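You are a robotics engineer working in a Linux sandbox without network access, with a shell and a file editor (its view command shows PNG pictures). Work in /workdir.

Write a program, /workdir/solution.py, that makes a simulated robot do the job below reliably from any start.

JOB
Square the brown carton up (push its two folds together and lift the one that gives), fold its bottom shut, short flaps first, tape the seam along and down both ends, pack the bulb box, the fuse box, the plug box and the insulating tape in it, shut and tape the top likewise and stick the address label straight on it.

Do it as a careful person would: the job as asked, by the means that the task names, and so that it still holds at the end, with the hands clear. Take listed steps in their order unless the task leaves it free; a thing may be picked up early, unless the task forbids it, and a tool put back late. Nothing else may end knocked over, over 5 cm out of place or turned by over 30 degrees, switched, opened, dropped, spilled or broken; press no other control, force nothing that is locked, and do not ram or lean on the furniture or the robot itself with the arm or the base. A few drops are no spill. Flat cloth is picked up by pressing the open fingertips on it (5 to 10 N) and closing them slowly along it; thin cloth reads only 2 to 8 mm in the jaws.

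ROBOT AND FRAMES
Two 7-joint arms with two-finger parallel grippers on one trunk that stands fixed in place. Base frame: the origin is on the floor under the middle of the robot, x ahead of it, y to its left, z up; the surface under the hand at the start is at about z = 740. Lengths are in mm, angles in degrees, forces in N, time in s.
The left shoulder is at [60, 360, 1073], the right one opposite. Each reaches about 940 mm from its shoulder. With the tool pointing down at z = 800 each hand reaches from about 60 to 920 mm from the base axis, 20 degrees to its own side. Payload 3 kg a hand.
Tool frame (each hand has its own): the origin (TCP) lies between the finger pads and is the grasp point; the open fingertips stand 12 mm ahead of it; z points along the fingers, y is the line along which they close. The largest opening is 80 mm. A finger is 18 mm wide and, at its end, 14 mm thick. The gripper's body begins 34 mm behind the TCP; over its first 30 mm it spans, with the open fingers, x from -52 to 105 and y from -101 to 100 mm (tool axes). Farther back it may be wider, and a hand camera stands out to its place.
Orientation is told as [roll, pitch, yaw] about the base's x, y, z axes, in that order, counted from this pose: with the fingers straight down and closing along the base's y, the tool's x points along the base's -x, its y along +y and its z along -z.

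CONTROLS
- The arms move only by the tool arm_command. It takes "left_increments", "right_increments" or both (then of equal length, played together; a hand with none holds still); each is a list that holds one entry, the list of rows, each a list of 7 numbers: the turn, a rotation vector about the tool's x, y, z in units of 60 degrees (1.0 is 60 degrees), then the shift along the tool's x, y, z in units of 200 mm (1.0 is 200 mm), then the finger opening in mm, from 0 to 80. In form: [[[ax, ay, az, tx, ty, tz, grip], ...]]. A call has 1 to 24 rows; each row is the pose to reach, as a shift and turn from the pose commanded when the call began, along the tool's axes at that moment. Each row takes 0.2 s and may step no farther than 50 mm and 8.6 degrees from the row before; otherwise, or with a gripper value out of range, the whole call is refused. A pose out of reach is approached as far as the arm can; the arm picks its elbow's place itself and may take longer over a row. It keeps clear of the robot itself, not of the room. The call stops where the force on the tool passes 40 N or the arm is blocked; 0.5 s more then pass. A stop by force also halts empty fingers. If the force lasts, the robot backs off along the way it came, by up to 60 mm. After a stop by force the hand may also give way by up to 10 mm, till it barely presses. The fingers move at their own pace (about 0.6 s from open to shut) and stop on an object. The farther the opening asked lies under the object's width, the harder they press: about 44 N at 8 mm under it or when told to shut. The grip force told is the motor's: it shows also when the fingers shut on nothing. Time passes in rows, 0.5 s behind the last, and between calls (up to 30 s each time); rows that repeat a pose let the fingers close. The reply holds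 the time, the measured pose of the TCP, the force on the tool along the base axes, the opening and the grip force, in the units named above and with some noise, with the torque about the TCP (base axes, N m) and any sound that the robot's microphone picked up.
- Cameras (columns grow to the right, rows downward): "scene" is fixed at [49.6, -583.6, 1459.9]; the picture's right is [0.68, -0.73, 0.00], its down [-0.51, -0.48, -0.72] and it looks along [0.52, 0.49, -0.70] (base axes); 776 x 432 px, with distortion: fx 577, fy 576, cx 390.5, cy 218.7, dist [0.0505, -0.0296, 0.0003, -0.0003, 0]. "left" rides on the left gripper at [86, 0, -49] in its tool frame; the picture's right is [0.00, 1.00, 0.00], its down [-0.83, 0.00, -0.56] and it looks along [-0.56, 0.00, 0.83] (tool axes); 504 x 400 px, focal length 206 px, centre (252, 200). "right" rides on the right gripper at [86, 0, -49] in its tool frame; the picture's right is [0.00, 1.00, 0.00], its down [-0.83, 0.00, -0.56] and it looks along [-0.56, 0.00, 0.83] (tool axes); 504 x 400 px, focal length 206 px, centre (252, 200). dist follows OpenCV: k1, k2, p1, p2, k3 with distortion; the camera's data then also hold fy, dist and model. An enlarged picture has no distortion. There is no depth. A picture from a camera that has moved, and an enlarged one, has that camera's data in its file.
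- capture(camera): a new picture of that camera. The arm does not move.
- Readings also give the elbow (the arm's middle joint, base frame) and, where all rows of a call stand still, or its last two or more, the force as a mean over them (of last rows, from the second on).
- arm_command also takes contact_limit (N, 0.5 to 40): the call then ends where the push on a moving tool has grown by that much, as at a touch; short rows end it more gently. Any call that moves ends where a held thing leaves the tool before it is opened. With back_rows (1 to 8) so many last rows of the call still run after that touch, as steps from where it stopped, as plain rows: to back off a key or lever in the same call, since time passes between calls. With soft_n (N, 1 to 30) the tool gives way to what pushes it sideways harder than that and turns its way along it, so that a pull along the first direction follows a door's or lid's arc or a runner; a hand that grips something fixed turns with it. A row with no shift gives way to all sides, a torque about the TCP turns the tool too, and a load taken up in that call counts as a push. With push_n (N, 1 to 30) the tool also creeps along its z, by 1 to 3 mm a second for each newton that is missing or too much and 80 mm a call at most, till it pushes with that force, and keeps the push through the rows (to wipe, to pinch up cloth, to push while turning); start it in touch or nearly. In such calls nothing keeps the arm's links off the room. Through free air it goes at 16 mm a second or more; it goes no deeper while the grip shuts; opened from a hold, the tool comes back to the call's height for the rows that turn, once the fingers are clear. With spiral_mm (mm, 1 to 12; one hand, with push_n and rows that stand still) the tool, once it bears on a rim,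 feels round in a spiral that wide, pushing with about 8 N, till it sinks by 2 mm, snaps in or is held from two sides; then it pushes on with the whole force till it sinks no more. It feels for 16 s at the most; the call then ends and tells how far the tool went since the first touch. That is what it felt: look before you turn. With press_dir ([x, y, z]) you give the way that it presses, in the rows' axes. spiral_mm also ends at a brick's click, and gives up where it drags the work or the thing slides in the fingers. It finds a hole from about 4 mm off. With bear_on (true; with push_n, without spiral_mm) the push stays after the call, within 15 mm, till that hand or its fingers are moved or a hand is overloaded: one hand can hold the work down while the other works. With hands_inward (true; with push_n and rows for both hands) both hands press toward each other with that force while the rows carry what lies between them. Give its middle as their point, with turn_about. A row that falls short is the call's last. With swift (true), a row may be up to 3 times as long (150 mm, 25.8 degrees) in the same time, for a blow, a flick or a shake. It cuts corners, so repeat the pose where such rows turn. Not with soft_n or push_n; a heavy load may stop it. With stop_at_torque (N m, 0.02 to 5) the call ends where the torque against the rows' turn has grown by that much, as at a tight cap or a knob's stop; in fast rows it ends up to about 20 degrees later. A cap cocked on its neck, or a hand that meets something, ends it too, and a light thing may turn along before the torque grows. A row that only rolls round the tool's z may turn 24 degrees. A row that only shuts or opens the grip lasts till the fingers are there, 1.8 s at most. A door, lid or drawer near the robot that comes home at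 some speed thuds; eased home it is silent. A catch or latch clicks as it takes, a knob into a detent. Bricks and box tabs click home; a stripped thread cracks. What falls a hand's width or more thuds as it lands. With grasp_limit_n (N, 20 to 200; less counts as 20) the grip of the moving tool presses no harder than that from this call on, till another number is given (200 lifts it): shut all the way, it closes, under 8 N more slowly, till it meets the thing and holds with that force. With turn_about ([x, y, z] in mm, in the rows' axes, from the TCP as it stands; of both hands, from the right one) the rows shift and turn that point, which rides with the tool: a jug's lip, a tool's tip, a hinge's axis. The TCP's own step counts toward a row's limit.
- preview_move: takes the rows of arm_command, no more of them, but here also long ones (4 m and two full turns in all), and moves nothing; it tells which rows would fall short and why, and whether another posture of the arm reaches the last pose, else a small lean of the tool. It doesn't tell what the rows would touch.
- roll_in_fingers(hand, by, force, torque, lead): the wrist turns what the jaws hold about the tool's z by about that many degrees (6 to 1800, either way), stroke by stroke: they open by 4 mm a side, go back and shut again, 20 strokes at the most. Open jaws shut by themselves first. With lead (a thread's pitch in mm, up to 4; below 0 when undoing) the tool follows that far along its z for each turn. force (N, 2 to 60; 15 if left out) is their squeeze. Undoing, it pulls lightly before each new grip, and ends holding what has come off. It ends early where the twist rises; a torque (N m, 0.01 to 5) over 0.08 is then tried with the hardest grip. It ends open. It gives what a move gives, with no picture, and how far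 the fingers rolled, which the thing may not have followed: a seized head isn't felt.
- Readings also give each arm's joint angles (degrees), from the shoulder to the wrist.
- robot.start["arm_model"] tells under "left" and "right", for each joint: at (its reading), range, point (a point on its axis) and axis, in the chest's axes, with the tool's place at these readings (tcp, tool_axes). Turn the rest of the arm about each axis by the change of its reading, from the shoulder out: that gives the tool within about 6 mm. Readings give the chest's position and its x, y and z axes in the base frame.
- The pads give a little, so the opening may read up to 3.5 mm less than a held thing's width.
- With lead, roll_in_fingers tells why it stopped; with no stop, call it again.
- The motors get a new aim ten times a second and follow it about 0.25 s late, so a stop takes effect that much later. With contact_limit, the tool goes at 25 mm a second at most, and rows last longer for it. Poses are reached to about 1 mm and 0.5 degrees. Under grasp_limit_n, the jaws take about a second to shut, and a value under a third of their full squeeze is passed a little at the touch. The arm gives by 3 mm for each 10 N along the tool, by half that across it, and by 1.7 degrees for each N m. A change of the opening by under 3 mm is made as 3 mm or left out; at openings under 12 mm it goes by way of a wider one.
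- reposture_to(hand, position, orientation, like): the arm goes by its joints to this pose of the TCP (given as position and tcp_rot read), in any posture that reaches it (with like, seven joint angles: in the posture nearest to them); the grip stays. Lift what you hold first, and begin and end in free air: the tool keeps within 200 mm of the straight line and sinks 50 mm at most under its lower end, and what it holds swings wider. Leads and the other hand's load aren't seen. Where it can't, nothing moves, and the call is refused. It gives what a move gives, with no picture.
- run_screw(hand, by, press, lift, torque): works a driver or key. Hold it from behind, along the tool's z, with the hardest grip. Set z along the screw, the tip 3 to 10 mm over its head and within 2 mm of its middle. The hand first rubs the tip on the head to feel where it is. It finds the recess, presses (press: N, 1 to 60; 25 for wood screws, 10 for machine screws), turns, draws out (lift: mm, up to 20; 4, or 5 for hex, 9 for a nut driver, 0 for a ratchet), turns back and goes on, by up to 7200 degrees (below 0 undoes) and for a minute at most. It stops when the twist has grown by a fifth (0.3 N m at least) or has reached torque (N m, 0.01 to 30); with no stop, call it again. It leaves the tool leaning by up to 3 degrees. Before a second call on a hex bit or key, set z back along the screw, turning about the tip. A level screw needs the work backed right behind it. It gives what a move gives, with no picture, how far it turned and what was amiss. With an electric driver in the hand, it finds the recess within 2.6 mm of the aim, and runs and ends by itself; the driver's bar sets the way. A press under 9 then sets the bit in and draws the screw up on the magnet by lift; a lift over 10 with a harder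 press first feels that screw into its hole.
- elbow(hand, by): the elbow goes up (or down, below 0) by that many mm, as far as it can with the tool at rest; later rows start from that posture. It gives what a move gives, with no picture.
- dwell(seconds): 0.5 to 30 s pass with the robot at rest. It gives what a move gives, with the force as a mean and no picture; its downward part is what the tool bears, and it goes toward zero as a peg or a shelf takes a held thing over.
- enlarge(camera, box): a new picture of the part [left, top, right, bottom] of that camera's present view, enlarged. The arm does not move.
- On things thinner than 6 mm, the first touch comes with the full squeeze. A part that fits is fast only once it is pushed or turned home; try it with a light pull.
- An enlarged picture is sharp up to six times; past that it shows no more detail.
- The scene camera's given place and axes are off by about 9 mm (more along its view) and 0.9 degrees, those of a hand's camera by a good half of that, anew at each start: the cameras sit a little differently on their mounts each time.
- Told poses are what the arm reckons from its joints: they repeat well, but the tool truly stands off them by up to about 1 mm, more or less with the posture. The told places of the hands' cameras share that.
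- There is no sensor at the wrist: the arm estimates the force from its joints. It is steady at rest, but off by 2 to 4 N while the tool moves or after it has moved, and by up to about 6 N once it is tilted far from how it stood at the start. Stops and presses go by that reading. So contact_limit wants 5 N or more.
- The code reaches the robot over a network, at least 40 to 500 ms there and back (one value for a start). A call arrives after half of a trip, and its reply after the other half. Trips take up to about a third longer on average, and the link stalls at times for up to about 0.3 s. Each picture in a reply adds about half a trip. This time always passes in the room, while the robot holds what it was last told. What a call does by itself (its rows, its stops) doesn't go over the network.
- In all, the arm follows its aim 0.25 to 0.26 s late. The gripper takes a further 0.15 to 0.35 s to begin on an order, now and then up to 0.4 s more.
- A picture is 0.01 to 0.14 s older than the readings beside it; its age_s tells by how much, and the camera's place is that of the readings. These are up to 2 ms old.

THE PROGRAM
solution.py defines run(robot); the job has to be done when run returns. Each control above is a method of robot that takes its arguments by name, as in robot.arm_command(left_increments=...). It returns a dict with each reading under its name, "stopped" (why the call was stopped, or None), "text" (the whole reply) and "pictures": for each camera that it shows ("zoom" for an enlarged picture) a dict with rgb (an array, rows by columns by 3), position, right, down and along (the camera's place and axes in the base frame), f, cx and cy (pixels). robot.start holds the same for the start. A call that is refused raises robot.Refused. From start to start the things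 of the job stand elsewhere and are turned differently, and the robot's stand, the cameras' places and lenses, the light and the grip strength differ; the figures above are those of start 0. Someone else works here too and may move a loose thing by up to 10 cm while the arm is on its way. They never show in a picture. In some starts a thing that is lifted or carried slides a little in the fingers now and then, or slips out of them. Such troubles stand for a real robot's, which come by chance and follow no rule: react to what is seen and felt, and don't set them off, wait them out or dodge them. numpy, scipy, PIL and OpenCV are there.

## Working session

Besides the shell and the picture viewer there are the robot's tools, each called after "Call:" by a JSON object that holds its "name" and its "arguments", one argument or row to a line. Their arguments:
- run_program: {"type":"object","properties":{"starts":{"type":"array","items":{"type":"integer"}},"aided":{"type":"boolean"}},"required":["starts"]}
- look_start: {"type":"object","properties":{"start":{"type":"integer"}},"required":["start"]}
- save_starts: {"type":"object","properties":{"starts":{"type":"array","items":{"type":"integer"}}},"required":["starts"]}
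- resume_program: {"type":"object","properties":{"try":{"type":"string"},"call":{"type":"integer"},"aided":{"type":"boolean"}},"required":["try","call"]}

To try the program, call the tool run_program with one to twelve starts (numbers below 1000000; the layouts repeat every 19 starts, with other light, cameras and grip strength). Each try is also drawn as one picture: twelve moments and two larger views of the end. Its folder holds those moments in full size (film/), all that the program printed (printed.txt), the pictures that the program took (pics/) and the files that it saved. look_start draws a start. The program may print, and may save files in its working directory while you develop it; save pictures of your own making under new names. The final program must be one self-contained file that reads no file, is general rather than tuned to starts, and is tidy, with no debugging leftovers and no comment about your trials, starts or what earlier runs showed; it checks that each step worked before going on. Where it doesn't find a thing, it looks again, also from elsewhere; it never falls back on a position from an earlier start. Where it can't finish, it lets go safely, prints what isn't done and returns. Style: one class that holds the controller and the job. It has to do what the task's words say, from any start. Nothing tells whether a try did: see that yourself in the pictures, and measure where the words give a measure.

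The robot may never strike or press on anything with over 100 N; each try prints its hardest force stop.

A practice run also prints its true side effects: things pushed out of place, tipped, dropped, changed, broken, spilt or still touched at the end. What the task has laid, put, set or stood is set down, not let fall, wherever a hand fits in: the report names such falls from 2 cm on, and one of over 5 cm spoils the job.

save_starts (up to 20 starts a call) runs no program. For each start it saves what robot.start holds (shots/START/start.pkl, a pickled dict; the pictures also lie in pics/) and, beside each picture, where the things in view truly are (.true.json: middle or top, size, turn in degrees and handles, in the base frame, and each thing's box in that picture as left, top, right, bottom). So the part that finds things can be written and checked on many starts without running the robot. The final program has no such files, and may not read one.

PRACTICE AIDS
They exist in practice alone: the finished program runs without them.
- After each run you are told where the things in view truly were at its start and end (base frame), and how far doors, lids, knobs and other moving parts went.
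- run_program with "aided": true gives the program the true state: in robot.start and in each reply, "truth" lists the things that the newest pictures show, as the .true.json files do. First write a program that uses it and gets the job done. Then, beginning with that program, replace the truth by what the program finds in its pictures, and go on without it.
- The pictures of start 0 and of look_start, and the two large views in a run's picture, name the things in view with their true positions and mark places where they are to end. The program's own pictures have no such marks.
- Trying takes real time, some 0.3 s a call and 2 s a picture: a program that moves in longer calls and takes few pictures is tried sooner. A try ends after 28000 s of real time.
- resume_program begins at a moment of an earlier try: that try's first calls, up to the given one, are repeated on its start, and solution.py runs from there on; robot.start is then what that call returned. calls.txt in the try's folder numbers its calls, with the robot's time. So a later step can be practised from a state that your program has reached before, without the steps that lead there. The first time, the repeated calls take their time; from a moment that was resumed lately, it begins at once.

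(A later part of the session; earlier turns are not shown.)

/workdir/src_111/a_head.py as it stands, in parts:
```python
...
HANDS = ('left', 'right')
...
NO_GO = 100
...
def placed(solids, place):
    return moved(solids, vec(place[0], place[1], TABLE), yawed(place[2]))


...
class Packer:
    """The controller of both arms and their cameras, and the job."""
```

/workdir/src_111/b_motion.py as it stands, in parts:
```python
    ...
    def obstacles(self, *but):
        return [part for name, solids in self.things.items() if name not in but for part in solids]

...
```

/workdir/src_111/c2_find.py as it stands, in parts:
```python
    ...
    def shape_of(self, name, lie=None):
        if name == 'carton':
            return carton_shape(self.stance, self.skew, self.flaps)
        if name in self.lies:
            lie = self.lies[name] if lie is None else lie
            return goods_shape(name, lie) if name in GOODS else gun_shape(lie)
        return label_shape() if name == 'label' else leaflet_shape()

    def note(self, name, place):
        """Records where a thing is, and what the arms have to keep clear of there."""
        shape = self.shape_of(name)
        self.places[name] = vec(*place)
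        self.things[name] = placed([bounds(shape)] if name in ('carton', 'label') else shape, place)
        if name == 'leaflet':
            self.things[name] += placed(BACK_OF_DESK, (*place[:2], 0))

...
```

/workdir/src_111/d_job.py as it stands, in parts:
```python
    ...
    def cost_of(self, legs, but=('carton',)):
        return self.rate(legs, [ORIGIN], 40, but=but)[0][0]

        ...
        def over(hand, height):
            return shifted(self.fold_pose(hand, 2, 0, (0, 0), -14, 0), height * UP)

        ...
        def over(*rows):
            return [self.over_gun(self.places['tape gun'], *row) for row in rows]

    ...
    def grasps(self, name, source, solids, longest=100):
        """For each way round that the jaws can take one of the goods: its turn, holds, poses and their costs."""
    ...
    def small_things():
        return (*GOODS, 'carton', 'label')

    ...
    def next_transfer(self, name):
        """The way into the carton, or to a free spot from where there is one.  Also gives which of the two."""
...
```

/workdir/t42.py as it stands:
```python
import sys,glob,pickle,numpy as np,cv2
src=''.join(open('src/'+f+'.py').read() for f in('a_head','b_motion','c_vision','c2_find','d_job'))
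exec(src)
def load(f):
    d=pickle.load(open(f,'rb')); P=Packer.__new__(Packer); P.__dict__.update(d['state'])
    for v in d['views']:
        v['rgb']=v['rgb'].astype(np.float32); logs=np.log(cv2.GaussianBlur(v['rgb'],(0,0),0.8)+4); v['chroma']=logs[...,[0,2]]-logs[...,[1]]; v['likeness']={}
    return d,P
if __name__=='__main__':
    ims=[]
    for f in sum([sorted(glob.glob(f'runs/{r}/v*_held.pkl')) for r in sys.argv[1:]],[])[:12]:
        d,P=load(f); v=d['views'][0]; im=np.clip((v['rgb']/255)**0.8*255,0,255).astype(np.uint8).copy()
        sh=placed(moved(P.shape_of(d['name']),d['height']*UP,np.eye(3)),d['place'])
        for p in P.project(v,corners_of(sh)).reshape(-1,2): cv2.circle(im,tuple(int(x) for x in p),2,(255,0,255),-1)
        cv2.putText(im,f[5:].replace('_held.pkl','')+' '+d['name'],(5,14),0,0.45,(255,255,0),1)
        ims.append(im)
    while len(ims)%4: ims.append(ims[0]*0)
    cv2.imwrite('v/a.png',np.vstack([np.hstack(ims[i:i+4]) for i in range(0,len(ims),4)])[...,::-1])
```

View /workdir/v/a.png

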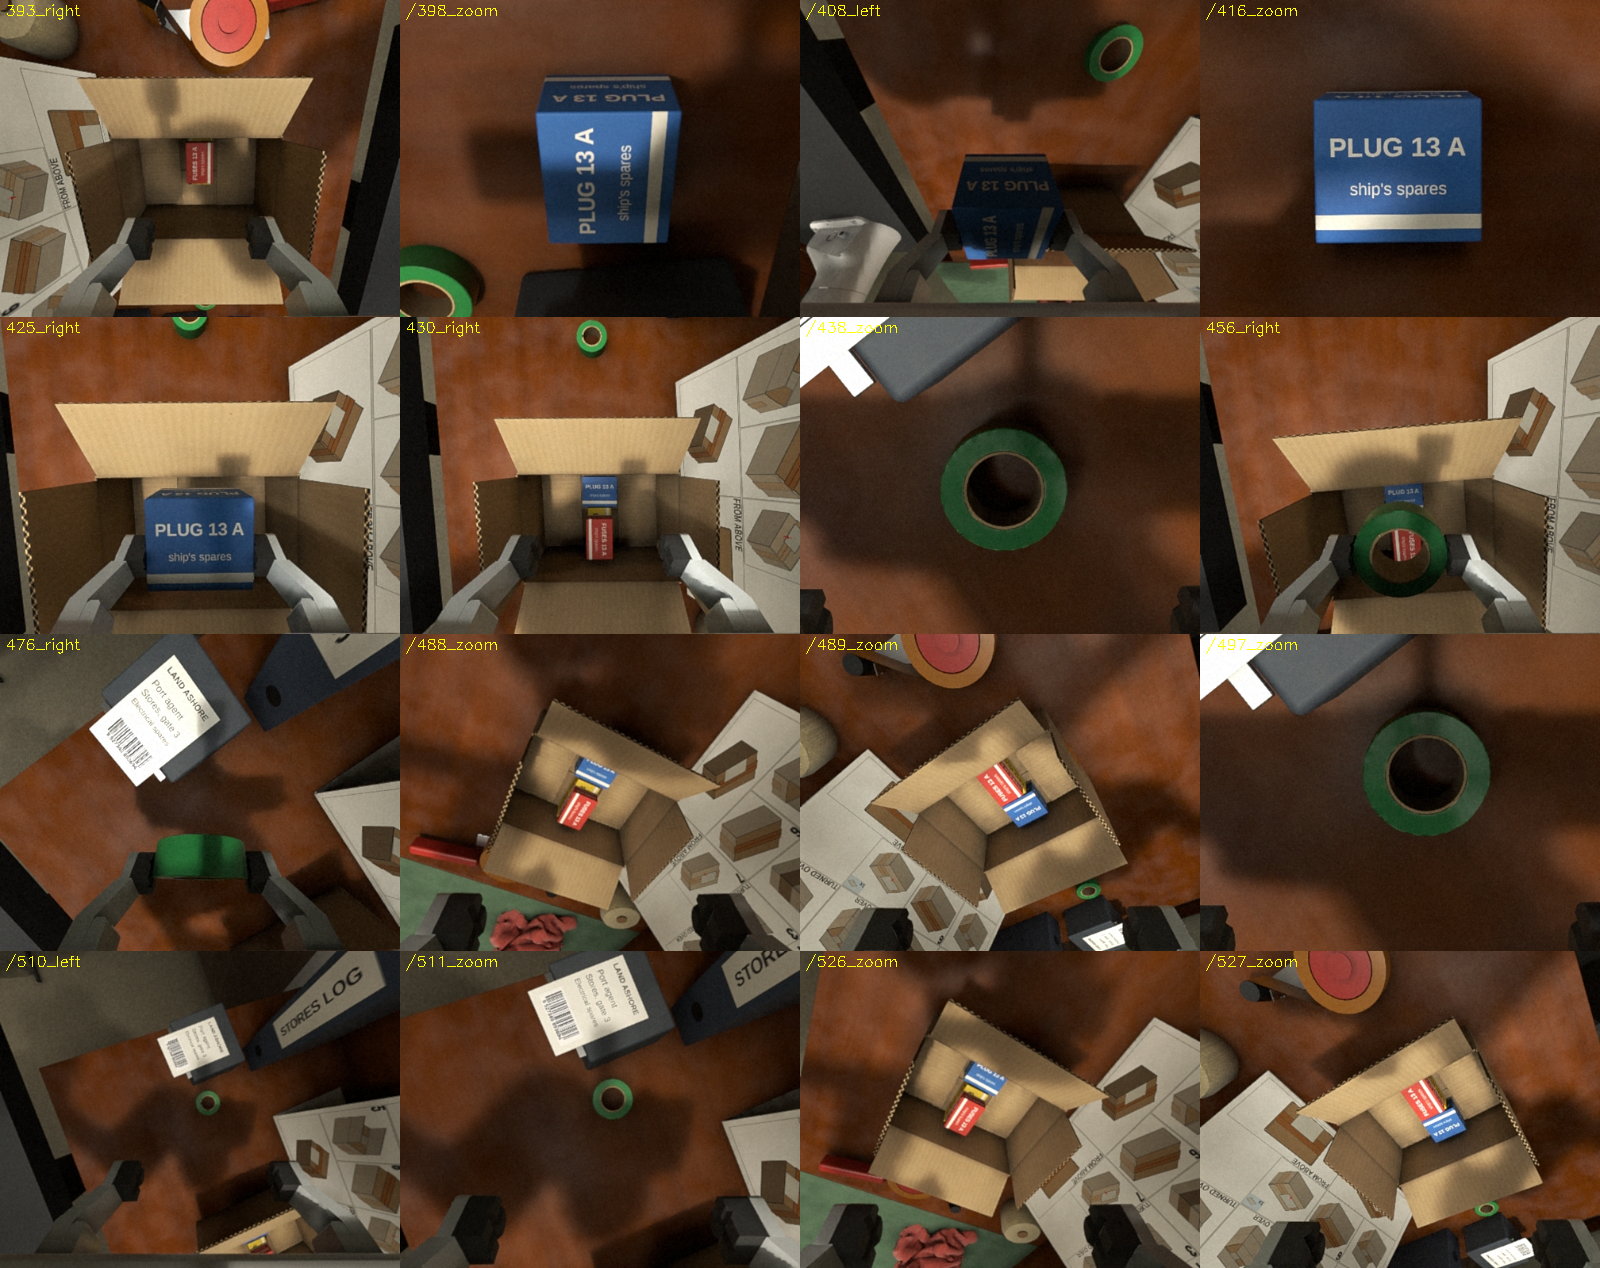

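```bash
cd /workdir && python3 - <<'E'
import json,numpy as np
for n in('389_right','425_right','430_right','438_zoom','456_right','476_right','497_zoom'):
    j=json.load(open(f'runs/111_start142/pics/{n}.json')); r=np.array(j['right']); print(n,np.round(j['position']),np.round(r,3),np.round(j['along'],3),'yaw of right %.1f'%np.degrees(np.arctan2(r[1],r[0])))
E
sed -n 1,56p src/b_motion.py; sed -n 119,200p src/b_motion.py; grep -n "def carry_for" -A40 src/d_job.py; python3 mk.py last=13
```

```text
389_right [ 552. -325. 1028.] [-1.     0.03   0.002] [ 0.006  0.244 -0.97 ] yaw of right 178.3
425_right [ 559. -144. 1015.] [ 1.    -0.032 -0.001] [-0.004 -0.073 -0.997] yaw of right -1.8
430_right [ 558. -147. 1060.] [ 1.    -0.028 -0.   ] [-0.002 -0.062 -0.998] yaw of right -1.6
438_zoom [584. 138. 949.] [ 0.838 -0.546  0.002] [-0.086 -0.135 -0.987] yaw of right -33.1
456_right [ 559. -130. 1032.] [ 0.999 -0.035 -0.002] [-0.007 -0.164 -0.986] yaw of right -2.0
476_right [584. 137. 988.] [ 0.834 -0.552 -0.003] [-0.091 -0.132 -0.987] yaw of right -33.5
497_zoom [583. 137. 949.] [ 0.836 -0.549  0.004] [-0.085 -0.136 -0.987] yaw of right -33.3
    def __init__(self, robot):
        self.robot = robot
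        self.now = robot.start
        self.rng = np.random.default_rng(1)
        self.chains = {hand: self.chain_of(robot.start, hand) for hand in HANDS}
        self.aim = {hand: (*self.pose(hand), min(self.opening(hand), 80)) for hand in HANDS}
        self.trail = []
        self.loads = {hand: NO_LOAD for hand in HANDS}
        self.held = None
        self.mounts = {hand: np.zeros(6) for hand in HANDS}
        self.lens = {hand: {key: robot.start['pictures'][hand][key] for key in ('f', 'cx', 'cy')} for hand in HANDS}
        self.things = {}
        self.places = {}
        self.lies = {name: ways_to_lie(name)[0] for name in (*GOODS, 'tape gun')}
        self.desk = None
        self.stance, self.skew, self.flaps = 'lying', 88.0, np.zeros(4)
        self.seat, self.gun_home = GUN_SEAT, None
        self.strokes = self.strokes_seen = self.rips = 0
        self.packed, self.jumbled, self.packing_side, self.retakes = set(), False, 1, 0
        self.missed, self.label_taken = [], False

    # ------------------------------------------------------------------ moving

    def pose(self, hand):
        turn = Rotation.from_euler('xyz', self.now[hand + '_tcp_rot'], degrees=True)
        return vec(*self.now[hand + '_position']), turn.as_matrix() @ FINGERS_DOWN

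    def angles(self, hand):
        return vec(*self.now[hand + '_joint angles'])

    def opening(self, hand):
        return self.now[hand + '_gripper_width']

    def move(self, step=30, turn=7, hold=0, wait=0, options=None, **paths):
        """Runs one leg: the hands through their poses, then rows at rest.  False if it was cut short."""
        paths = rows_between(self.aim, paths, step, turn)
        rows = [dict(self.aim, **dict(zip(paths, poses))) for poses in zip(*paths.values())]
        rows += rows[-1:] * hold
        for first in range(0, len(rows), 24):
            batch = rows[first:first + 24]
            increments = {hand + '_increments': [[increment(self.aim[hand], row[hand]) for row in batch]]
                          for hand in paths}
            self.now = self.robot.arm_command(**increments, **(options or {}))
            self.rips += len(re.findall(r'\brip\b', self.now['text']))
            if self.now['stopped'] or 'out of reach' in self.now['text']:
                last = np.argmin([sum(np.linalg.norm(row[hand][0] - self.pose(hand)[0]) for hand in paths)
                                  for row in batch])
                self.trail += [self.aim] + batch[:last]
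                self.aim = dict(self.aim, **{hand: (*self.pose(hand), batch[last][hand][2]) for hand in paths})
                return False
            self.trail += [self.aim] + batch[:-1]
            self.aim = batch[-1]
        if wait:
            self.now = self.robot.dwell(seconds=wait)
        return True

        if self.now['stopped']:
            raise RuntimeError(self.now['stopped'])

    def stage(self, legs, but=('carton',)):
        """Brings the hands to the first poses of the legs, in postures from which they can run them,
        clear of all things but the named ones.  An idle hand is parked."""
        postures = {}
        if legs:
            (cost,), (postures,) = self.rate(legs, [ORIGIN], 150, True, but)
            if cost >= NO_GO:
                raise RuntimeError('no posture of the arms fits')
        firsts = {hand: next((leg[hand][0] for leg in legs if hand in leg), PARKED[hand]) for hand in HANDS}
        goals = {hand: postures[hand] if hand in postures else self.parked(hand) for hand in HANDS}
        for attempt in range(4):
            try:
                for hand, route in self.routes(goals, attempt):
                    for angles in route:
                        last = np.allclose(angles, goals[hand])
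                        if np.abs(angles - self.angles(hand)).max() > 4 or (last and hand in postures):
                            self.reposture(hand, angles, firsts[hand] if last else None)
                return
            except self.robot.Refused:
                continue
        raise RuntimeError('no free way for the arms')

    def routes(self, goals, caution):
        """Routes for both arms, one after the other; with caution, by way of a parked arm and of detours."""
        start = {hand: self.angles(hand) for hand in HANDS}

        def gap(hand, angles, other):
            return self.gap_between(self.arm_spheres(hand, angles), self.arm_spheres(HANDS[hand == 'left'], other))

        needed = min(60, gap('left', goals['left'], goals['right']) - 5)
        plans = [[(first, start[first], goals[first], start[second]),
                  (second, start[second], goals[second], goals[first])]
                 for first, second in (HANDS, HANDS[::-1]) if not caution]
        for first, second in (HANDS, HANDS[::-1])[::-1 if caution % 2 else 1]:
            aside = self.parked(first)
            plans.append([(first, start[first], aside, start[second]), (second, start[second], goals[second], aside),
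                          (first, aside, goals[first], goals[second])])
        for plan in plans:
            if all(gap(hand, goal, other) > needed for hand, _, goal, other in plan):
                routes = [(move[0], self.route(*move, caution > 1)) for move in plan]
                if all(route for _, route in routes):
                    return routes
        raise RuntimeError('no free way for the arms')

    def perform(self, legs, but=('carton',)):
        self.stage(legs, but)
        self.play(legs)

    # ------------------------------------------------------------------ planning

    @staticmethod
    def chain_of(start, hand):
        model, chest, origin = start['arm_model'][hand], np.array(start['chest axes']), vec(*start['chest position'])
        axes = np.array([unit(axis @ chest) for axis in np.array(model['axis'])])
        crosses = np.array([np.cross(np.eye(3), axis) for axis in axes])
        return {'at': vec(*model['at']), 'axes': axes, 'points': origin + np.array(model['point']) @ chest,
                'crosses': crosses, 'squares': crosses @ crosses, 'range': np.array(model['range']).T,
                'tcp': origin + vec(*model['tcp']) @ chest, 'tool': (np.array(model['tool_axes']) @ chest).T}

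    def forward(self, hand, angles):
        """For many postures: the tool's position and axes, and each joint's axis and a point on it."""
        chain = self.chains[hand]
        change = (angles - chain['at'])[..., None, None]
        turns = np.eye(3) + sin(change) * chain['crosses'] + (1 - cos(change)) * chain['squares']
        turn, shift = np.tile(np.eye(3), (len(angles), 1, 1)), 0
        axes, points = [], []
        for i in range(7):
            axes.append(turn @ chain['axes'][i])
            points.append(turn @ chain['points'][i] + shift)
            turn = turn @ turns[:, i]
            shift = points[-1] - turn @ chain['points'][i]
        return turn @ chain['tcp'] + shift, turn @ chain['tool'], np.stack(axes, 1), np.stack(points, 1)

    def toward(self, hand, angles, positions, frames):
        """One least-change step of many postures toward their poses, and how far off they were."""
        tcp, tool, axes, points = self.forward(hand, angles)
        turn = frames @ tool.transpose(0, 2, 1)
        swing = (turn[:, [2, 0, 1], [1, 2, 0]] - turn[:, [1, 2, 0], [2, 0, 1]]) / 2
        size = np.linalg.norm(swing, axis=1, keepdims=True) + 1e-9
299:    def carry_for(self, works, across, depth=85, extra=lambda place: 0, outline=None, **choice):
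300-        """Sets the carton where the works can be done, with its length along the way ahead or across it."""
301-        frame = self.station(self.circle(140) if outline is None else outline, depth, works,
302-                             lambda place: self.best_carrying(place, across)[0] + extra(place), **choice)
303-        for _ in range(4):
304-            _, legs, end = self.best_carrying(frame, across)
305-            if not legs:
306-                return
307-            self.work(legs, place=end)
308-
309-    # ------------------------------------------------------------------ flaps
310-
311-    @staticmethod
312-    def flap_pose(hand, stance, long, angle, radius, lean, gap=0, hook=False):
313-        """The inner fingertip on the flap at the hand's side: on its outside, or hooked behind it."""
314-        k = SIDE[hand]
315-        hinge = vec(0, k * ((HALF_WIDTH if long else HALF_LENGTH) + CARD / 2),
316-                    MIDDLE_LEVEL[stance] + (LONG_WALL if long else SHORT_WALL))
317-        tip, outside = vec(0, -k * sin(angle), cos(angle)), vec(0, k * cos(angle), sin(angle))
318-        edge = 52 if angle + lean < 90 and not hook else 40
319-        return touching(hinge + radius * tip + outside * (CARD / 2 + gap) * (-1 if hook else 1),
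320-                        leaning(hand, lean), vec(0, -k * edge, 12), 80)
321-
322-    def short_folding(self, stance):
323-        """Both short flaps, pressed well past level and held there, so that they spring back to level."""
324-        def tips(hand, *row):
325-            return self.flap_pose(hand, stance, False, *row)
326-
327-        return [both(tips, [(0, 140, 30, 25), (0, 50, 30, 18)], step=25),
328-                both(tips, [(angle, 50, 30 - angle / 6) for angle in range(0, 91, 10)], step=8,
329-                     options={'contact_limit': 20}),
330-                both(tips, [(angle, 48 - (angle - 90) * 0.15, 15) for angle in range(100, 151, 10)], step=12, wait=15),
331-                both(tips, [(angle, 45, 15) for angle in range(140, 64, -15)], step=12),
332-                both(tips, [(50, 50, 20), (10, 150, 30)], step=25)]
333-
334-    def long_folding(self, stance):
335-        def tips(hand, *row):
336-            return self.flap_pose(hand, stance, True, *row)
337-
338-        return [both(tips, [(0, 150, 42, 25), (0, 52, 42, 18)]),
339-                both(tips, [(angle, 52 - angle / 9, 42) for angle in range(0, 91, 10)], step=8, wait=12),
```

Call:
{"name": "run_program", "arguments": {
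  "starts": [142],
  "aided": true
}}

```text
start 142: the program ran to its end; ended at 1017 s after 432 calls; force stops 0; side effects: none; picture: runs/113_start142/film.png
truly, at the start (base frame, mm): bulb box middle [444.0, 76.0, 760.0], turned 78.0 degrees; brown carton inside top [416.0, -104.0, 818.0], turned -90.0 degrees; fuse box middle [318.0, 143.0, 752.0], turned -169.0 degrees; plug box middle [469.0, 197.0, 760.0], turned 178.0 degrees; insulating tape middle [554.0, 90.0, 749.0], turned -35.0 degrees; address label middle [571.0, 205.0, 815.0], turned -86.0 degrees; brown carton back top flap middle [551.0, -253.0, 751.0], turned to 0.0 degrees (shut 90.0, open 0.0); brown carton right top flap middle [547.0, -288.0, 744.0], turned to -0.0 degrees (shut 90.0, open 0.0); carton leaflet middle [793.0, -189.0, 873.0], turned -83.0 degrees; brown carton back wall middle [462.0, -254.0, 751.0], turned to 178.0 degrees (shut 90.0, open 0.0); label feeder middle [597.0, 207.0, 777.0], turned -86.0 degrees; brown carton right wall middle [462.0, -289.0, 744.0], turned to 2.0 degrees (shut 90.0, open 0.0); brown carton front top flap middle [550.0, -103.0, 742.0], turned to 0.0 degrees (shut 90.0, open 0.0); brown carton left top flap middle [546.0, -68.0, 748.0], turned to 0.0 degrees (shut 90.0, open 0.0); box file middle [813.0, 165.0, 890.0], turned -88.0 degrees; brown carton left wall middle [461.0, -69.0, 748.0], turned to 2.0 degrees (shut 90.0, open 0.0)
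truly, at the end (base frame, mm): brown carton middle [526.0, -151.0, 792.0], turned -2.0 degrees; bulb box middle [521.0, -252.0, 764.0], turned 88.0 degrees; brown carton inside top [524.0, -228.0, 748.0], turned -2.0 degrees; fuse box middle [521.0, -256.0, 796.0], turned -93.0 degrees; plug box middle [524.0, -181.0, 764.0], turned -1.0 degrees; insulating tape middle [618.0, 37.0, 749.0], turned -36.0 degrees; address label middle [571.0, 205.0, 815.0], turned -86.0 degrees; brown carton back top flap middle [525.0, -334.0, 867.0], turned to -51.1 degrees (shut 90.0, open 0.0); red tape gun middle [474.0, -472.0, 769.0], turned 12.0 degrees; brown carton left top flap middle [414.0, -224.0, 877.0], turned to -0.0 degrees (shut 90.0, open 0.0)
truly, parts that move: brown carton back top flap turns from 90 (shut) to 0 (open) degrees: 0 at the start, -87.5 to 1.8 on the way, -51.1 at the end; brown carton right top flap turns from 90 (shut) to 0 (open) degrees: -0 at the start, -0 to 1.3 on the way, 0.2 at the end; brown carton back wall turns from 90 (shut) to 0 (open) degrees: 178 at the start, 46.2 to 178 on the way, 91.9 at the end; brown carton right wall turns from 90 (shut) to 0 (open) degrees: 2 at the start, 2 to 133.8 on the way, 88.1 at the end; brown carton front top flap turns from 90 (shut) to 0 (open) degrees: 0 at the start, -87.2 to 2.3 on the way, -50.9 at the end; brown carton left top flap turns from 90 (shut) to 0 (open) degrees: 0 at the start, 0 to 0 on the way, -0 at the end; brown carton left wall turns from 90 (shut) to 0 (open) degrees: 2 at the start, 2 to 133.8 on the way, 88.1 at the end; brown carton back bottom flap turns from 90 (shut) to 0 (open) degrees: 0 at the start, 0 to 90.3 on the way, 90.2 at the end
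Not done: packing the insulating tape.
```

```bash
cd /workdir && awk '/PHASE 12/{p=1} p' runs/113_start142/log.txt | grep -v " enlarge" | cut -c1-190 | tail -62; grep -n "def route" -A48 src/b_motion.py | sed -n '23,100p'
```

```text
395 arm_com t906   |r [554 91 868] [0 25 -123] F[-2 0 2] T[-0.02 -0.1 -0.2] w74.7 g0 q[1 40 39 114 -51 15 -162]
# near insulating tape True [-0.9 -0.8 -0 ] [552.5 89.3 -3 ] err [-1.5 -0.7 0 ] q0.21
397 arm_com t908   |r [552 90 793] [0 25 -123] F[-1 -1 -1] T[0.05 -0.08 -0.02] w74.7 g0 q[9 48 28 109 -58 9 -155]
398 arm_com t910 {'contact_limit': 9}  |r [553 90 758] [0 25 -123] F[0 0 2] T[-0.04 0.08 -0.14] w74.7 g0 q[13 51 24 106 -61 6 -152]
399 arm_com t913 {'grasp_limit_n': 20}  |r [553 90 758] [0 25 -123] F[0 0 1] T[-0.06 0.08 -0.14] w0.0 g15 q[13 51 24 106 -61 6 -152]
# RETRACE
400 arm_com t916   |l [330 560 1130] [0 0 0] F[0 1 -2] T[-0.03 -0.05 0.08] w66.5 g0 q[-17 -43 -16 147 -11 75 -26] |r [553 90 758] [0 25 -123] F[0 0 1] T[-0.03 0.07 -0.14] w0.0 g16 q[13 51 24
401 arm_com t917   |l [330 560 1130] [0 0 0] F[0 1 -2] T[-0.04 -0.05 0.08] w66.5 g0 q[-17 -43 -16 147 -11 75 -26] |r [553 90 758] [0 25 -123] F[0 0 1] T[-0.04 0.08 -0.15] w0.0 g16 q[13 51 24
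402 arm_com t919   |l [330 560 1130] [0 0 0] F[0 1 -2] T[-0.04 -0.06 0.08] w66.5 g0 q[-17 -43 -16 147 -11 75 -26] |r [553 90 758] [0 25 -123] F[0 0 1] T[-0.04 0.08 -0.14] w74.3 g0 q[13 51 24
403 arm_com t923   |l [330 560 1130] [0 0 0] F[1 0 -1] T[0.01 0.04 0.06] w66.5 g0 q[-17 -42 -16 147 -11 75 -26] |r [553 90 948] [0 25 -123] F[-1 -1 -1] T[0.02 -0.12 -0.27] w74.3 g0 q[-9 34 5
404 arm_com t925   |l [330 560 1130] [0 0 0] F[1 0 -1] T[0.03 0.04 0.07] w66.5 g0 q[-17 -43 -16 147 -11 75 -26] |r [553 91 948] [0 25 -123] F[-2 -1 -1] T[0.06 -0.1 -0.21] w74.3 g0 q[-9 34 52
405 arm_com t926   |l [330 560 1130] [0 0 0] F[0 0 0] T[0.02 0.03 0.08] w66.5 g0 q[-18 -42 -16 147 -11 75 -26] |r [553 90 975] [0 25 -123] F[0 -1 0] T[0.04 0.03 -0.17] w74.3 g0 q[-12 32 56 1
# again insulating tape
406 repostu t928   |r [504 0 981] [8 17 -164] F[0 0 0] T[-0.08 0.05 -0.1] w74.3 g0 q[-6 9 48 128 -35 39 -128]
407 repostu t930   |r [458 -111 1032] [5 31 145] F[-2 -1 -1] T[0.17 -0.1 0.13] w74.3 g0 q[3 -14 37 140 -30 52 -86]
408 repostu t932   |r [465 -391 1105] [-12 20 65] F[0 1 1] T[0.01 0.2 -0.13] w74.3 g0 q[-8 -28 12 144 -20 63 -56]
409 repostu t934   |r [330 -559 1130] [0 0 0] F[1 -1 0] T[0.08 0.16 -0.22] w74.3 g0 q[-17 -42 -16 147 -11 75 -26]
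410 repostu t937   |l [500 387 1113] [13 20 -48] F[-2 -1 -1] T[0.11 -0.15 -0.09] w66.5 g0 q[4 -17 1 132 -24 73 -37]
411 repostu t938   |l [512 57 1030] [6 34 -107] F[-2 0 -1] T[0.38 -0.32 -0.14] w66.5 g0 q[23 8 21 116 -38 72 -46]
412 arm_com t940   |l [514 57 1030] [6 34 -107] F[-2 1 -1] T[0.21 -0.29 -0.21] w79.5 g0 q[23 8 21 116 -38 72 -46]
413 capture t0 {'camera': 'left'} 
# inside insulating tape False [52.9 266 749 ] True
# again insulating tape [616.5 37.9 -3 ] (54, 54, 19) tilt 0 q0.56 err [-1.5 0.9 0 ] 
# station [529 -225.1 0 ]
415 repostu t954   |l [500 385 1113] [13 21 -48] F[-2 1 1] T[-0.11 -0.17 -0.28] w79.5 g0 q[4 -17 2 131 -24 74 -36]
416 repostu t955   |l [330 560 1130] [0 0 0] F[-1 0 1] T[0.21 -0.24 0.13] w79.5 g0 q[-17 -43 -16 147 -11 75 -26]
417 repostu t957   |r [535 -461 1099] [-3 3 43] F[0 -1 0] T[0.2 0.1 -0.19] w74.3 g0 q[-4 -12 -6 128 -6 64 -50]
418 repostu t959   |r [666 -230 974] [0 0 88] F[-2 -1 0] T[0.24 -0.15 -0.06] w74.3 g0 q[7 18 5 109 -2 52 -75]
419 arm_com t962   |r [666 -230 893] [0 0 88] F[0 0 2] T[0.05 0.12 -0.05] w40.3 g0 q[7 25 5 112 -3 43 -74]
420 arm_com t964   |r [666 -230 893] [0 0 88] F[1 -1 2] T[0.09 0.2 -0.15] w3.4 g22 q[7 25 5 112 -3 43 -74]
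421 arm_com t967   |r [638 -225 894] [0 0 90] F[0 0 1] T[0.04 0.12 -0.11] w3.4 g22 q[8 21 6 118 -3 41 -74]
422 arm_com t969   |r [638 -224 894] [0 0 90] F[1 -1 1] T[0.08 0.16 -0.12] w40.4 g0 q[8 21 6 118 -3 41 -74]
423 arm_com t971   |r [638 -225 973] [0 0 90] F[0 -2 -1] T[0.31 0.05 -0.17] w40.4 g0 q[7 14 7 116 -2 51 -75]
424 repostu t973   |r [453 -346 1118] [0 -1 58] F[1 -3 1] T[0.43 0.18 -0.11] w40.4 g0 q[3 -30 -2 141 0 68 -56]
425 repostu t976   |l [526 311 1160] [7 2 -29] F[0 -1 -2] T[0.1 0.01 0.12] w79.5 g0 q[5 -17 3 124 -7 72 -18]
426 repostu t978   |l [462 -98 1118] [0 -1 -62] F[0 3 -1] T[-0.15 0.16 0.01] w79.5 g0 q[26 10 25 101 -4 70 -10]
427 arm_com t980   |l [462 -98 1118] [0 -1 -62] F[0 2 0] T[-0.03 0.18 0.03] w79.5 g0 q[26 10 25 101 -4 70 -10] |r [453 -346 1118] [0 -1 58] F[1 -1 -1] T[0.06 0.16 -0.04] w80.0 g0 q[3 -30 -2 
# carton upright [525 -227.9 -2 ] moved [-4 -2.9 -2 ] err [-1 0.1 0 ] skew -1.8 [-50 2 -50 -0] up0.84 up0.84 W88/92/88 F-51/0/-51/-0 z792.0 tilt90
# station [529 -225.1 0 ]
# station [529 -225.1 0 ]
# NOT OK
# PHASE 13 packing the insulating tape
# station [529 -225.1 0 ]
# station [529 -225.1 0 ]
# station [529 -225.1 0 ]
# station [529 -225.1 0 ]
# NOT OK
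# PHASE 13 packing the insulating tape
# station [529 -225.1 0 ]
# station [529 -225.1 0 ]
# station [529 -225.1 0 ]
# station [529 -225.1 0 ]
# NOT OK
# PHASE 13 packing the insulating tape
# station [529 -225.1 0 ]
# station [529 -225.1 0 ]
# station [529 -225.1 0 ]
# station [529 -225.1 0 ]
# NOT OK
430 repostu t1013   |l [528 312 1159] [8 2 -29] F[0 1 0] T[0.04 0.01 -0.03] w79.5 g0 q[5 -16 4 124 -8 72 -18]
431 repostu t1014   |l [330 561 1130] [0 0 0] F[0 2 0] T[0.08 0.18 0.1] w79.5 g0 q[-17 -42 -16 147 -11 75 -26]
432 repostu t1017   |r [331 -559 1130] [0 0 0] F[0 -2 0] T[0.19 0.03 -0.11] w80.0 g0 q[-17 -42 -15 147 -11 75 -26]
166-    def perform(self, legs, but=('carton',)):
167-        self.stage(legs, but)
168-        self.play(legs)
169-
170-    # ------------------------------------------------------------------ planning
171-
172-    @staticmethod
173-    def chain_of(start, hand):
174-        model, chest, origin = start['arm_model'][hand], np.array(start['chest axes']), vec(*start['chest position'])
175-        axes = np.array([unit(axis @ chest) for axis in np.array(model['axis'])])
176-        crosses = np.array([np.cross(np.eye(3), axis) for axis in axes])
177-        return {'at': vec(*model['at']), 'axes': axes, 'points': origin + np.array(model['point']) @ chest,
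178-                'crosses': crosses, 'squares': crosses @ crosses, 'range': np.array(model['range']).T,
179-                'tcp': origin + vec(*model['tcp']) @ chest, 'tool': (np.array(model['tool_axes']) @ chest).T}
180-
181-    def forward(self, hand, angles):
182-        """For many postures: the tool's position and axes, and each joint's axis and a point on it."""
183-        chain = self.chains[hand]
184-        change = (angles - chain['at'])[..., None, None]
185-        turns = np.eye(3) + sin(change) * chain['crosses'] + (1 - cos(change)) * chain['squares']
186-        turn, shift = np.tile(np.eye(3), (len(angles), 1, 1)), 0
187-        axes, points = [], []
188-        for i in range(7):
189-            axes.append(turn @ chain['axes'][i])
190-            points.append(turn @ chain['points'][i] + shift)
191-            turn = turn @ turns[:, i]
192-            shift = points[-1] - turn @ chain['points'][i]
--
337:    def route(self, hand, start, goal, other, detour):
338-        """Postures, a short way apart, that lead to the goal clear of everything; None if there are none."""
339-        other = self.arm_spheres(HANDS[hand == 'left'], other)
340-        low, high = self.chains[hand]['range']
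341-
342-        def room(angles):
343-            spheres = self.arm_spheres(hand, angles)
344-            centres, radii = self.part_of(spheres, np.s_[FOREARM.start:])
345-            free = np.minimum(gaps(centres, self.obstacles()), centres[..., 2] - TABLE - 20) - radii
346-            return np.stack([free.min(-1), self.own_gap(spheres) - 15, self.gap_between(spheres, other) - 25], -1)
347-
348-        needed = np.minimum(room(np.array([start, goal])).min(0) - 3, 35)
349-        vias = ((start + goal) / 2)[None]
350-        for spread in (0, 15, 30, 45)[detour:]:
351-            if spread:
352-                middles = np.where(self.rng.random((120, 1)) < 0.7, (start + goal) / 2, self.parked(hand))
353-                vias = np.clip(middles + spread * self.rng.normal(size=(120, 7)), low + 12, high - 12)
354-            shares = np.linspace(0, 1, 14)[:, None, None]
355-            ways = np.concatenate([start + shares * (vias - start), vias + shares * (goal - vias)])
356-            lengths = np.linalg.norm(vias - start, axis=1) + np.linalg.norm(goal - vias, axis=1)
357-            lengths[(room(ways) < needed).any((0, 2))] = np.inf
358-            if np.isfinite(lengths.min()):
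359-                stops = [start, vias[lengths.argmin()], goal] if spread else [start, goal]
360-                stride = 25 if len(self.loads[hand]) else 45
361-                return [angles for one, two in zip(stops, stops[1:])
362-                        for angles in np.linspace(one, two, int(np.abs(two - one).max() / stride) + 2)[1:]]
363-        return None
364-
```

```bash
cd /workdir; cat > t44.py <<'E'
import sys,glob,time; A=sys.argv[1:]; sys.argv=sys.argv[:1]
from t42 import *
np.set_printoptions(linewidth=200,suppress=True,precision=1)
def state(run,phase,pk=None):
    n,st=pickle.load(open(f'runs/{run}/state{phase}.pkl','rb')); P=Packer.__new__(Packer); P.__dict__.update(st)
    if pk: P.__dict__.update(pickle.load(open(sorted(glob.glob(f'runs/{run}/v*_{pk}.pkl'))[-1],'rb'))['state'])
    P.now={h+'_joint angles':[-17,-42,-16,147,-11,75,-26] for h in HANDS}; P.now.update({h+'_gripper_width':80 for h in HANDS})
    return P
if __name__=='__main__':
    P=state('113_start142',13,'carton'); name='insulating tape'
    print(P.places,P.desk)
    for where in ((616.5,37.9,-3),(569,96,-3),(554,90,-3)):
        P.note(name,where); print('---',where)
        others=P.obstacles(name,'carton'); solids=others+placed(P.shape_of('carton'),P.places['carton'])
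        for turn,holds,poses,costs in P.grasps(name,P.places[name],solids):
            ok=np.flatnonzero(costs<NO_GO); b=costs.argmin()
            print(turn,'best',holds[b],'%.0f'%costs[b],'pitches',sorted(set(holds[ok,0].astype(int).tolist())),{h:[int(P.cost_of([{h:[P.over(poses[i]),poses[i]]}],P.small_things())) for i in ok[::2]] for h in HANDS})
        t=time.time(); w=P.next_transfer(name); print('next',w[0] and (w[0][:2],w[0][4]),w[1],time.time()-t)
E
python3 t44.py; sed -n 200,336p src/b_motion.py
```

```text
{'leaflet': array([ 696.8, -201.1,    6.9]), 'tape gun': array([ 428.7, -496.9,   12.3]), 'carton': array([ 557.3, -227.4,   -1.7]), 'label': array([570. , 204. ,   3.7]), 'bulb box': array([ 556.4, -256.3,   88.3]), 'fuse box': array([ 556.3, -259.3,   88.3]), 'plug box': array([ 558.6, -182.4, -361.7]), 'insulating tape': array([616.5,  37.9,  -3. ])} 249.0
--- (616.5, 37.9, -3)
next None False 2.6745030879974365
--- (569, 96, -3)
next None False 2.6975743770599365
--- (554, 90, -3)
60 best [-10.   0.  -4.] 5 pitches [-10] {'left': [3], 'right': [3]}
240 best [15.  0. -4.] 2 pitches [10, 15, 20, 25, 30] {'left': [2, 1, 1, 1, 0], 'right': [5, 4, 4, 3, 3]}
next ((np.float64(7.723046704377296), 'right'), array([ 558.5, -185.4, -331.7])) True 0.6068465709686279
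        size = np.linalg.norm(swing, axis=1, keepdims=True) + 1e-9
        swing *= np.arctan2(size, (np.trace(turn, axis1=1, axis2=2)[:, None] - 1) / 2) / size
        error = np.hstack([(positions - tcp) / 300, swing])
        slopes = np.concatenate([np.cross(axes, tcp[:, None] - points) / 300, axes], 2)
        change = (slopes @ np.linalg.solve(slopes.transpose(0, 2, 1) @ slopes + 1e-4 * np.eye(6), error[..., None]))
        change = np.degrees(change[..., 0])
        change /= np.maximum(np.abs(change).max(1, keepdims=True) / 30, 1)
        return angles + change, 300 * np.linalg.norm(error, axis=1)

    def arm_spheres(self, hand, angles):
        """Centres and radii of spheres that fill the arm from its base out, the hand and its load."""
        tcp, tool, axes, joints = self.forward(hand, angles.reshape(-1, 7))
        shoulder, bend, elbow, wrist = (joints[:, i] for i in (0, 2, 3, 5))
        links = [shoulder - 240 * UP, shoulder - 120 * UP, shoulder - 76 * axes[:, 1], shoulder + 76 * axes[:, 1],
                 (shoulder + bend) / 2, bend, elbow - 50 * axes[:, 3], elbow + 50 * axes[:, 3]]
        links += [wrist + share * (elbow - wrist) for share in (0.65, 0.3, 0)]
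        links += [wrist + 0.15 * (elbow - wrist) + 75 * axes[:, 5], wrist + 82 * axes[:, 5]]
        spheres = np.vstack([hand_spheres(60), self.loads[hand]])
        centres = np.concatenate([np.stack(links, 1), tcp[:, None] + spheres[:, :3] @ tool.transpose(0, 2, 1)], 1)
        radii = np.r_[72, 72, 72, 72, 70, 70, 60, 60, 60, 58, 64, 50, 50, spheres[:, 3]]
        return centres.reshape(angles.shape[:-1] + (-1, 3)), radii

    @staticmethod
    def part_of(spheres, part):
        return spheres[0][..., part, :], spheres[1][part]

    def own_gap(self, spheres):
        return np.minimum(self.gap_between(self.part_of(spheres, UPPER_ARM), self.part_of(spheres, WRIST_AND_HAND)),
                          self.gap_between(self.part_of(spheres, WRIST), TRUNK))

    @staticmethod
    def gap_between(one, other):
        """Least gap between two sets of spheres, each (centres, radii)."""
        squares = ((one[0] ** 2).sum(-1)[..., None] + (other[0] ** 2).sum(-1)[..., None, :]
                   - 2 * one[0] @ np.swapaxes(other[0], -1, -2))
        return (np.sqrt(np.maximum(squares, 0)) - one[1][:, None] - other[1]).min((-1, -2))

    def obstacles(self, *but):
        return [part for name, solids in self.things.items() if name not in but for part in solids]

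    def postures_for(self, hand, positions, frames, tries, but):
        """Postures from which the arm follows each of many paths.  Gives for each its path's number,
        its cost, and the joint angles on the way."""
        low, high = self.chains[hand]['range']
        seeds = EASY_POSTURE + POSTURE_SPREAD * np.random.default_rng(2).normal(size=(tries, 7))
        seeds[:2] = self.angles(hand), EASY_POSTURE
        owners = np.repeat(np.arange(positions.shape[1]), tries)
        angles = np.tile(seeds, (positions.shape[1], 1))
        for _ in range(16):
            angles, off = self.toward(hand, np.clip(angles, low + 8, high - 8), positions[0, owners], frames[0, owners])
        found = np.flatnonzero(off < 2)
        found = found[np.unique(np.column_stack([owners, angles // 12])[found], axis=0, return_index=True)[1]]
        owners, way, worst = owners[found], [angles[found]], np.zeros(len(found))
        for position, frame in zip(positions[1:], frames[1:]):
            angles, _ = self.toward(hand, way[-1], position[owners], frame[owners])
            angles, off = self.toward(hand, angles, position[owners], frame[owners])
            way.append(angles)
            worst = np.maximum(worst, off)
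        way = np.array(way)
        costs = (penalty(np.minimum(way - low - vec(0, 0, 0, 12, 0, 0, 0), high - way).min((0, 2)), 18, 2)
                 + penalty(np.abs(np.diff(way, axis=0, prepend=way[:1])).max((0, 2)), 20, 40) + NO_GO * (worst > 20)
                 + 0.3 * (((way - EASY_POSTURE) / POSTURE_SPREAD) ** 2).mean(0).sum(1))
        fit = costs < NO_GO
        owners, costs, way = owners[fit], costs[fit], way[:, fit]
        if len(owners):
            spheres = self.arm_spheres(hand, way[::2])
            centres, radii = self.part_of(spheres, FOREARM)
            room = np.minimum(gaps(centres, self.obstacles(*but)), centres[..., 2] - TABLE) - radii
            costs += penalty(room.min((0, 2)), 45, 5) + penalty(self.own_gap(spheres).min(0), 55, 12)
        return owners, costs, way

    def rate(self, legs, places, tries=16, from_here=False, but=('carton',)):
        """What it costs to run the legs at each of the places, and the best postures to begin from."""
        if len(places) > 40:
            parts = [self.rate(legs, places[i:i + 40], tries, from_here, but) for i in range(0, len(places), 40)]
            return np.concatenate([costs for costs, _ in parts]), [start for _, starts in parts for start in starts]
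        rows = {hand: [next(leg[hand][0] for leg in legs if hand in leg)]
                for hand in HANDS if any(hand in leg for leg in legs)}
        for leg in legs:
            start = {hand: path[-1] for hand, path in rows.items()}
            steps = rows_between(start, {hand: leg.get(hand, [start[hand]]) for hand in rows}, 15, 4)
            count = len(next(iter(steps.values())))
            for i in range(count):
                apart = max(max(np.linalg.norm(steps[hand][i][0] - path[-1][0]) / 45,
                                angle_between(steps[hand][i][1], path[-1][1]) / 10) for hand, path in rows.items())
                if apart > (1 if i < count - 1 else 0.2):
                    for hand, path in rows.items():
                        path.append(steps[hand][i])
        turns = np.array([yawed(place[2]) for place in places])
        costs, paths = np.zeros(len(places)), {}
        for hand, path in rows.items():
            positions = np.array([turns @ pose[0] for pose in path]) + np.asarray(places) * (1, 1, 0)
            paths[hand] = positions, np.array([turns @ pose[1] for pose in path])
            room = np.inf
            for position, frame, pose in zip(*paths[hand], path):
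                spheres = np.vstack([hand_spheres(pose[2]), self.loads[hand]])
                centres = position[:, None] + spheres[:, :3] @ frame.transpose(0, 2, 1)
                room = np.minimum(room, (gaps(centres, self.obstacles(*but)) - spheres[:, 3]).min(1))
            costs += penalty(room, 25, 1)
        if len(rows) == 2:
            spheres = hand_spheres(80)
            left, right = (np.array([p + spheres[:, :3] @ a.T for p, a, _ in rows[hand]]) for hand in HANDS)
            costs += penalty(self.gap_between((left, spheres[:, 3]), (right, spheres[:, 3])).min(), 20, 0)
        clear = np.flatnonzero(costs < NO_GO)
        best = [None] * len(places)
        if not len(clear):
            return costs, best
        choices = {hand: self.postures_for(hand, positions[:, clear], frames[:, clear], tries, but)
                   for hand, (positions, frames) in paths.items()}
        for number, index in enumerate(clear):
            options = {}
            for hand, (owners, cost, way) in choices.items():
                mine = np.flatnonzero(owners == number)
                cost = cost[mine] + from_here * 0.01 * np.abs(way[0, mine] - self.angles(hand)).max(1)
                order = cost.argsort()[:12 if from_here else 4]
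                options[hand] = cost[order], way[:, mine[order]]
            if min(len(cost) for cost, _ in options.values()) == 0:
                costs[index] += 3 * NO_GO
                continue
            total = next(iter(options.values()))[0]
            if len(options) == 2:
                left = self.arm_spheres('left', options['left'][1][::2, :, None])
                right = self.arm_spheres('right', options['right'][1][::2, None])
                gap = np.minimum(self.gap_between(self.part_of(left, ARM), right),
                                 self.gap_between(left, self.part_of(right, ARM))).min(0)
                total = options['left'][0][:, None] + options['right'][0] + penalty(gap, 90, 35)
            picks = np.unravel_index(total.argmin(), total.shape)
            costs[index] += total.min()
            best[index] = {hand: options[hand][1][0, pick] for hand, pick in zip(options, picks)}
        return costs, best

    def parked(self, hand):
        angles = EASY_POSTURE[None]
        for _ in range(12):
            angles, _ = self.toward(hand, angles, PARKED[hand][0][None], PARKED[hand][1][None])
        return angles[0]
```

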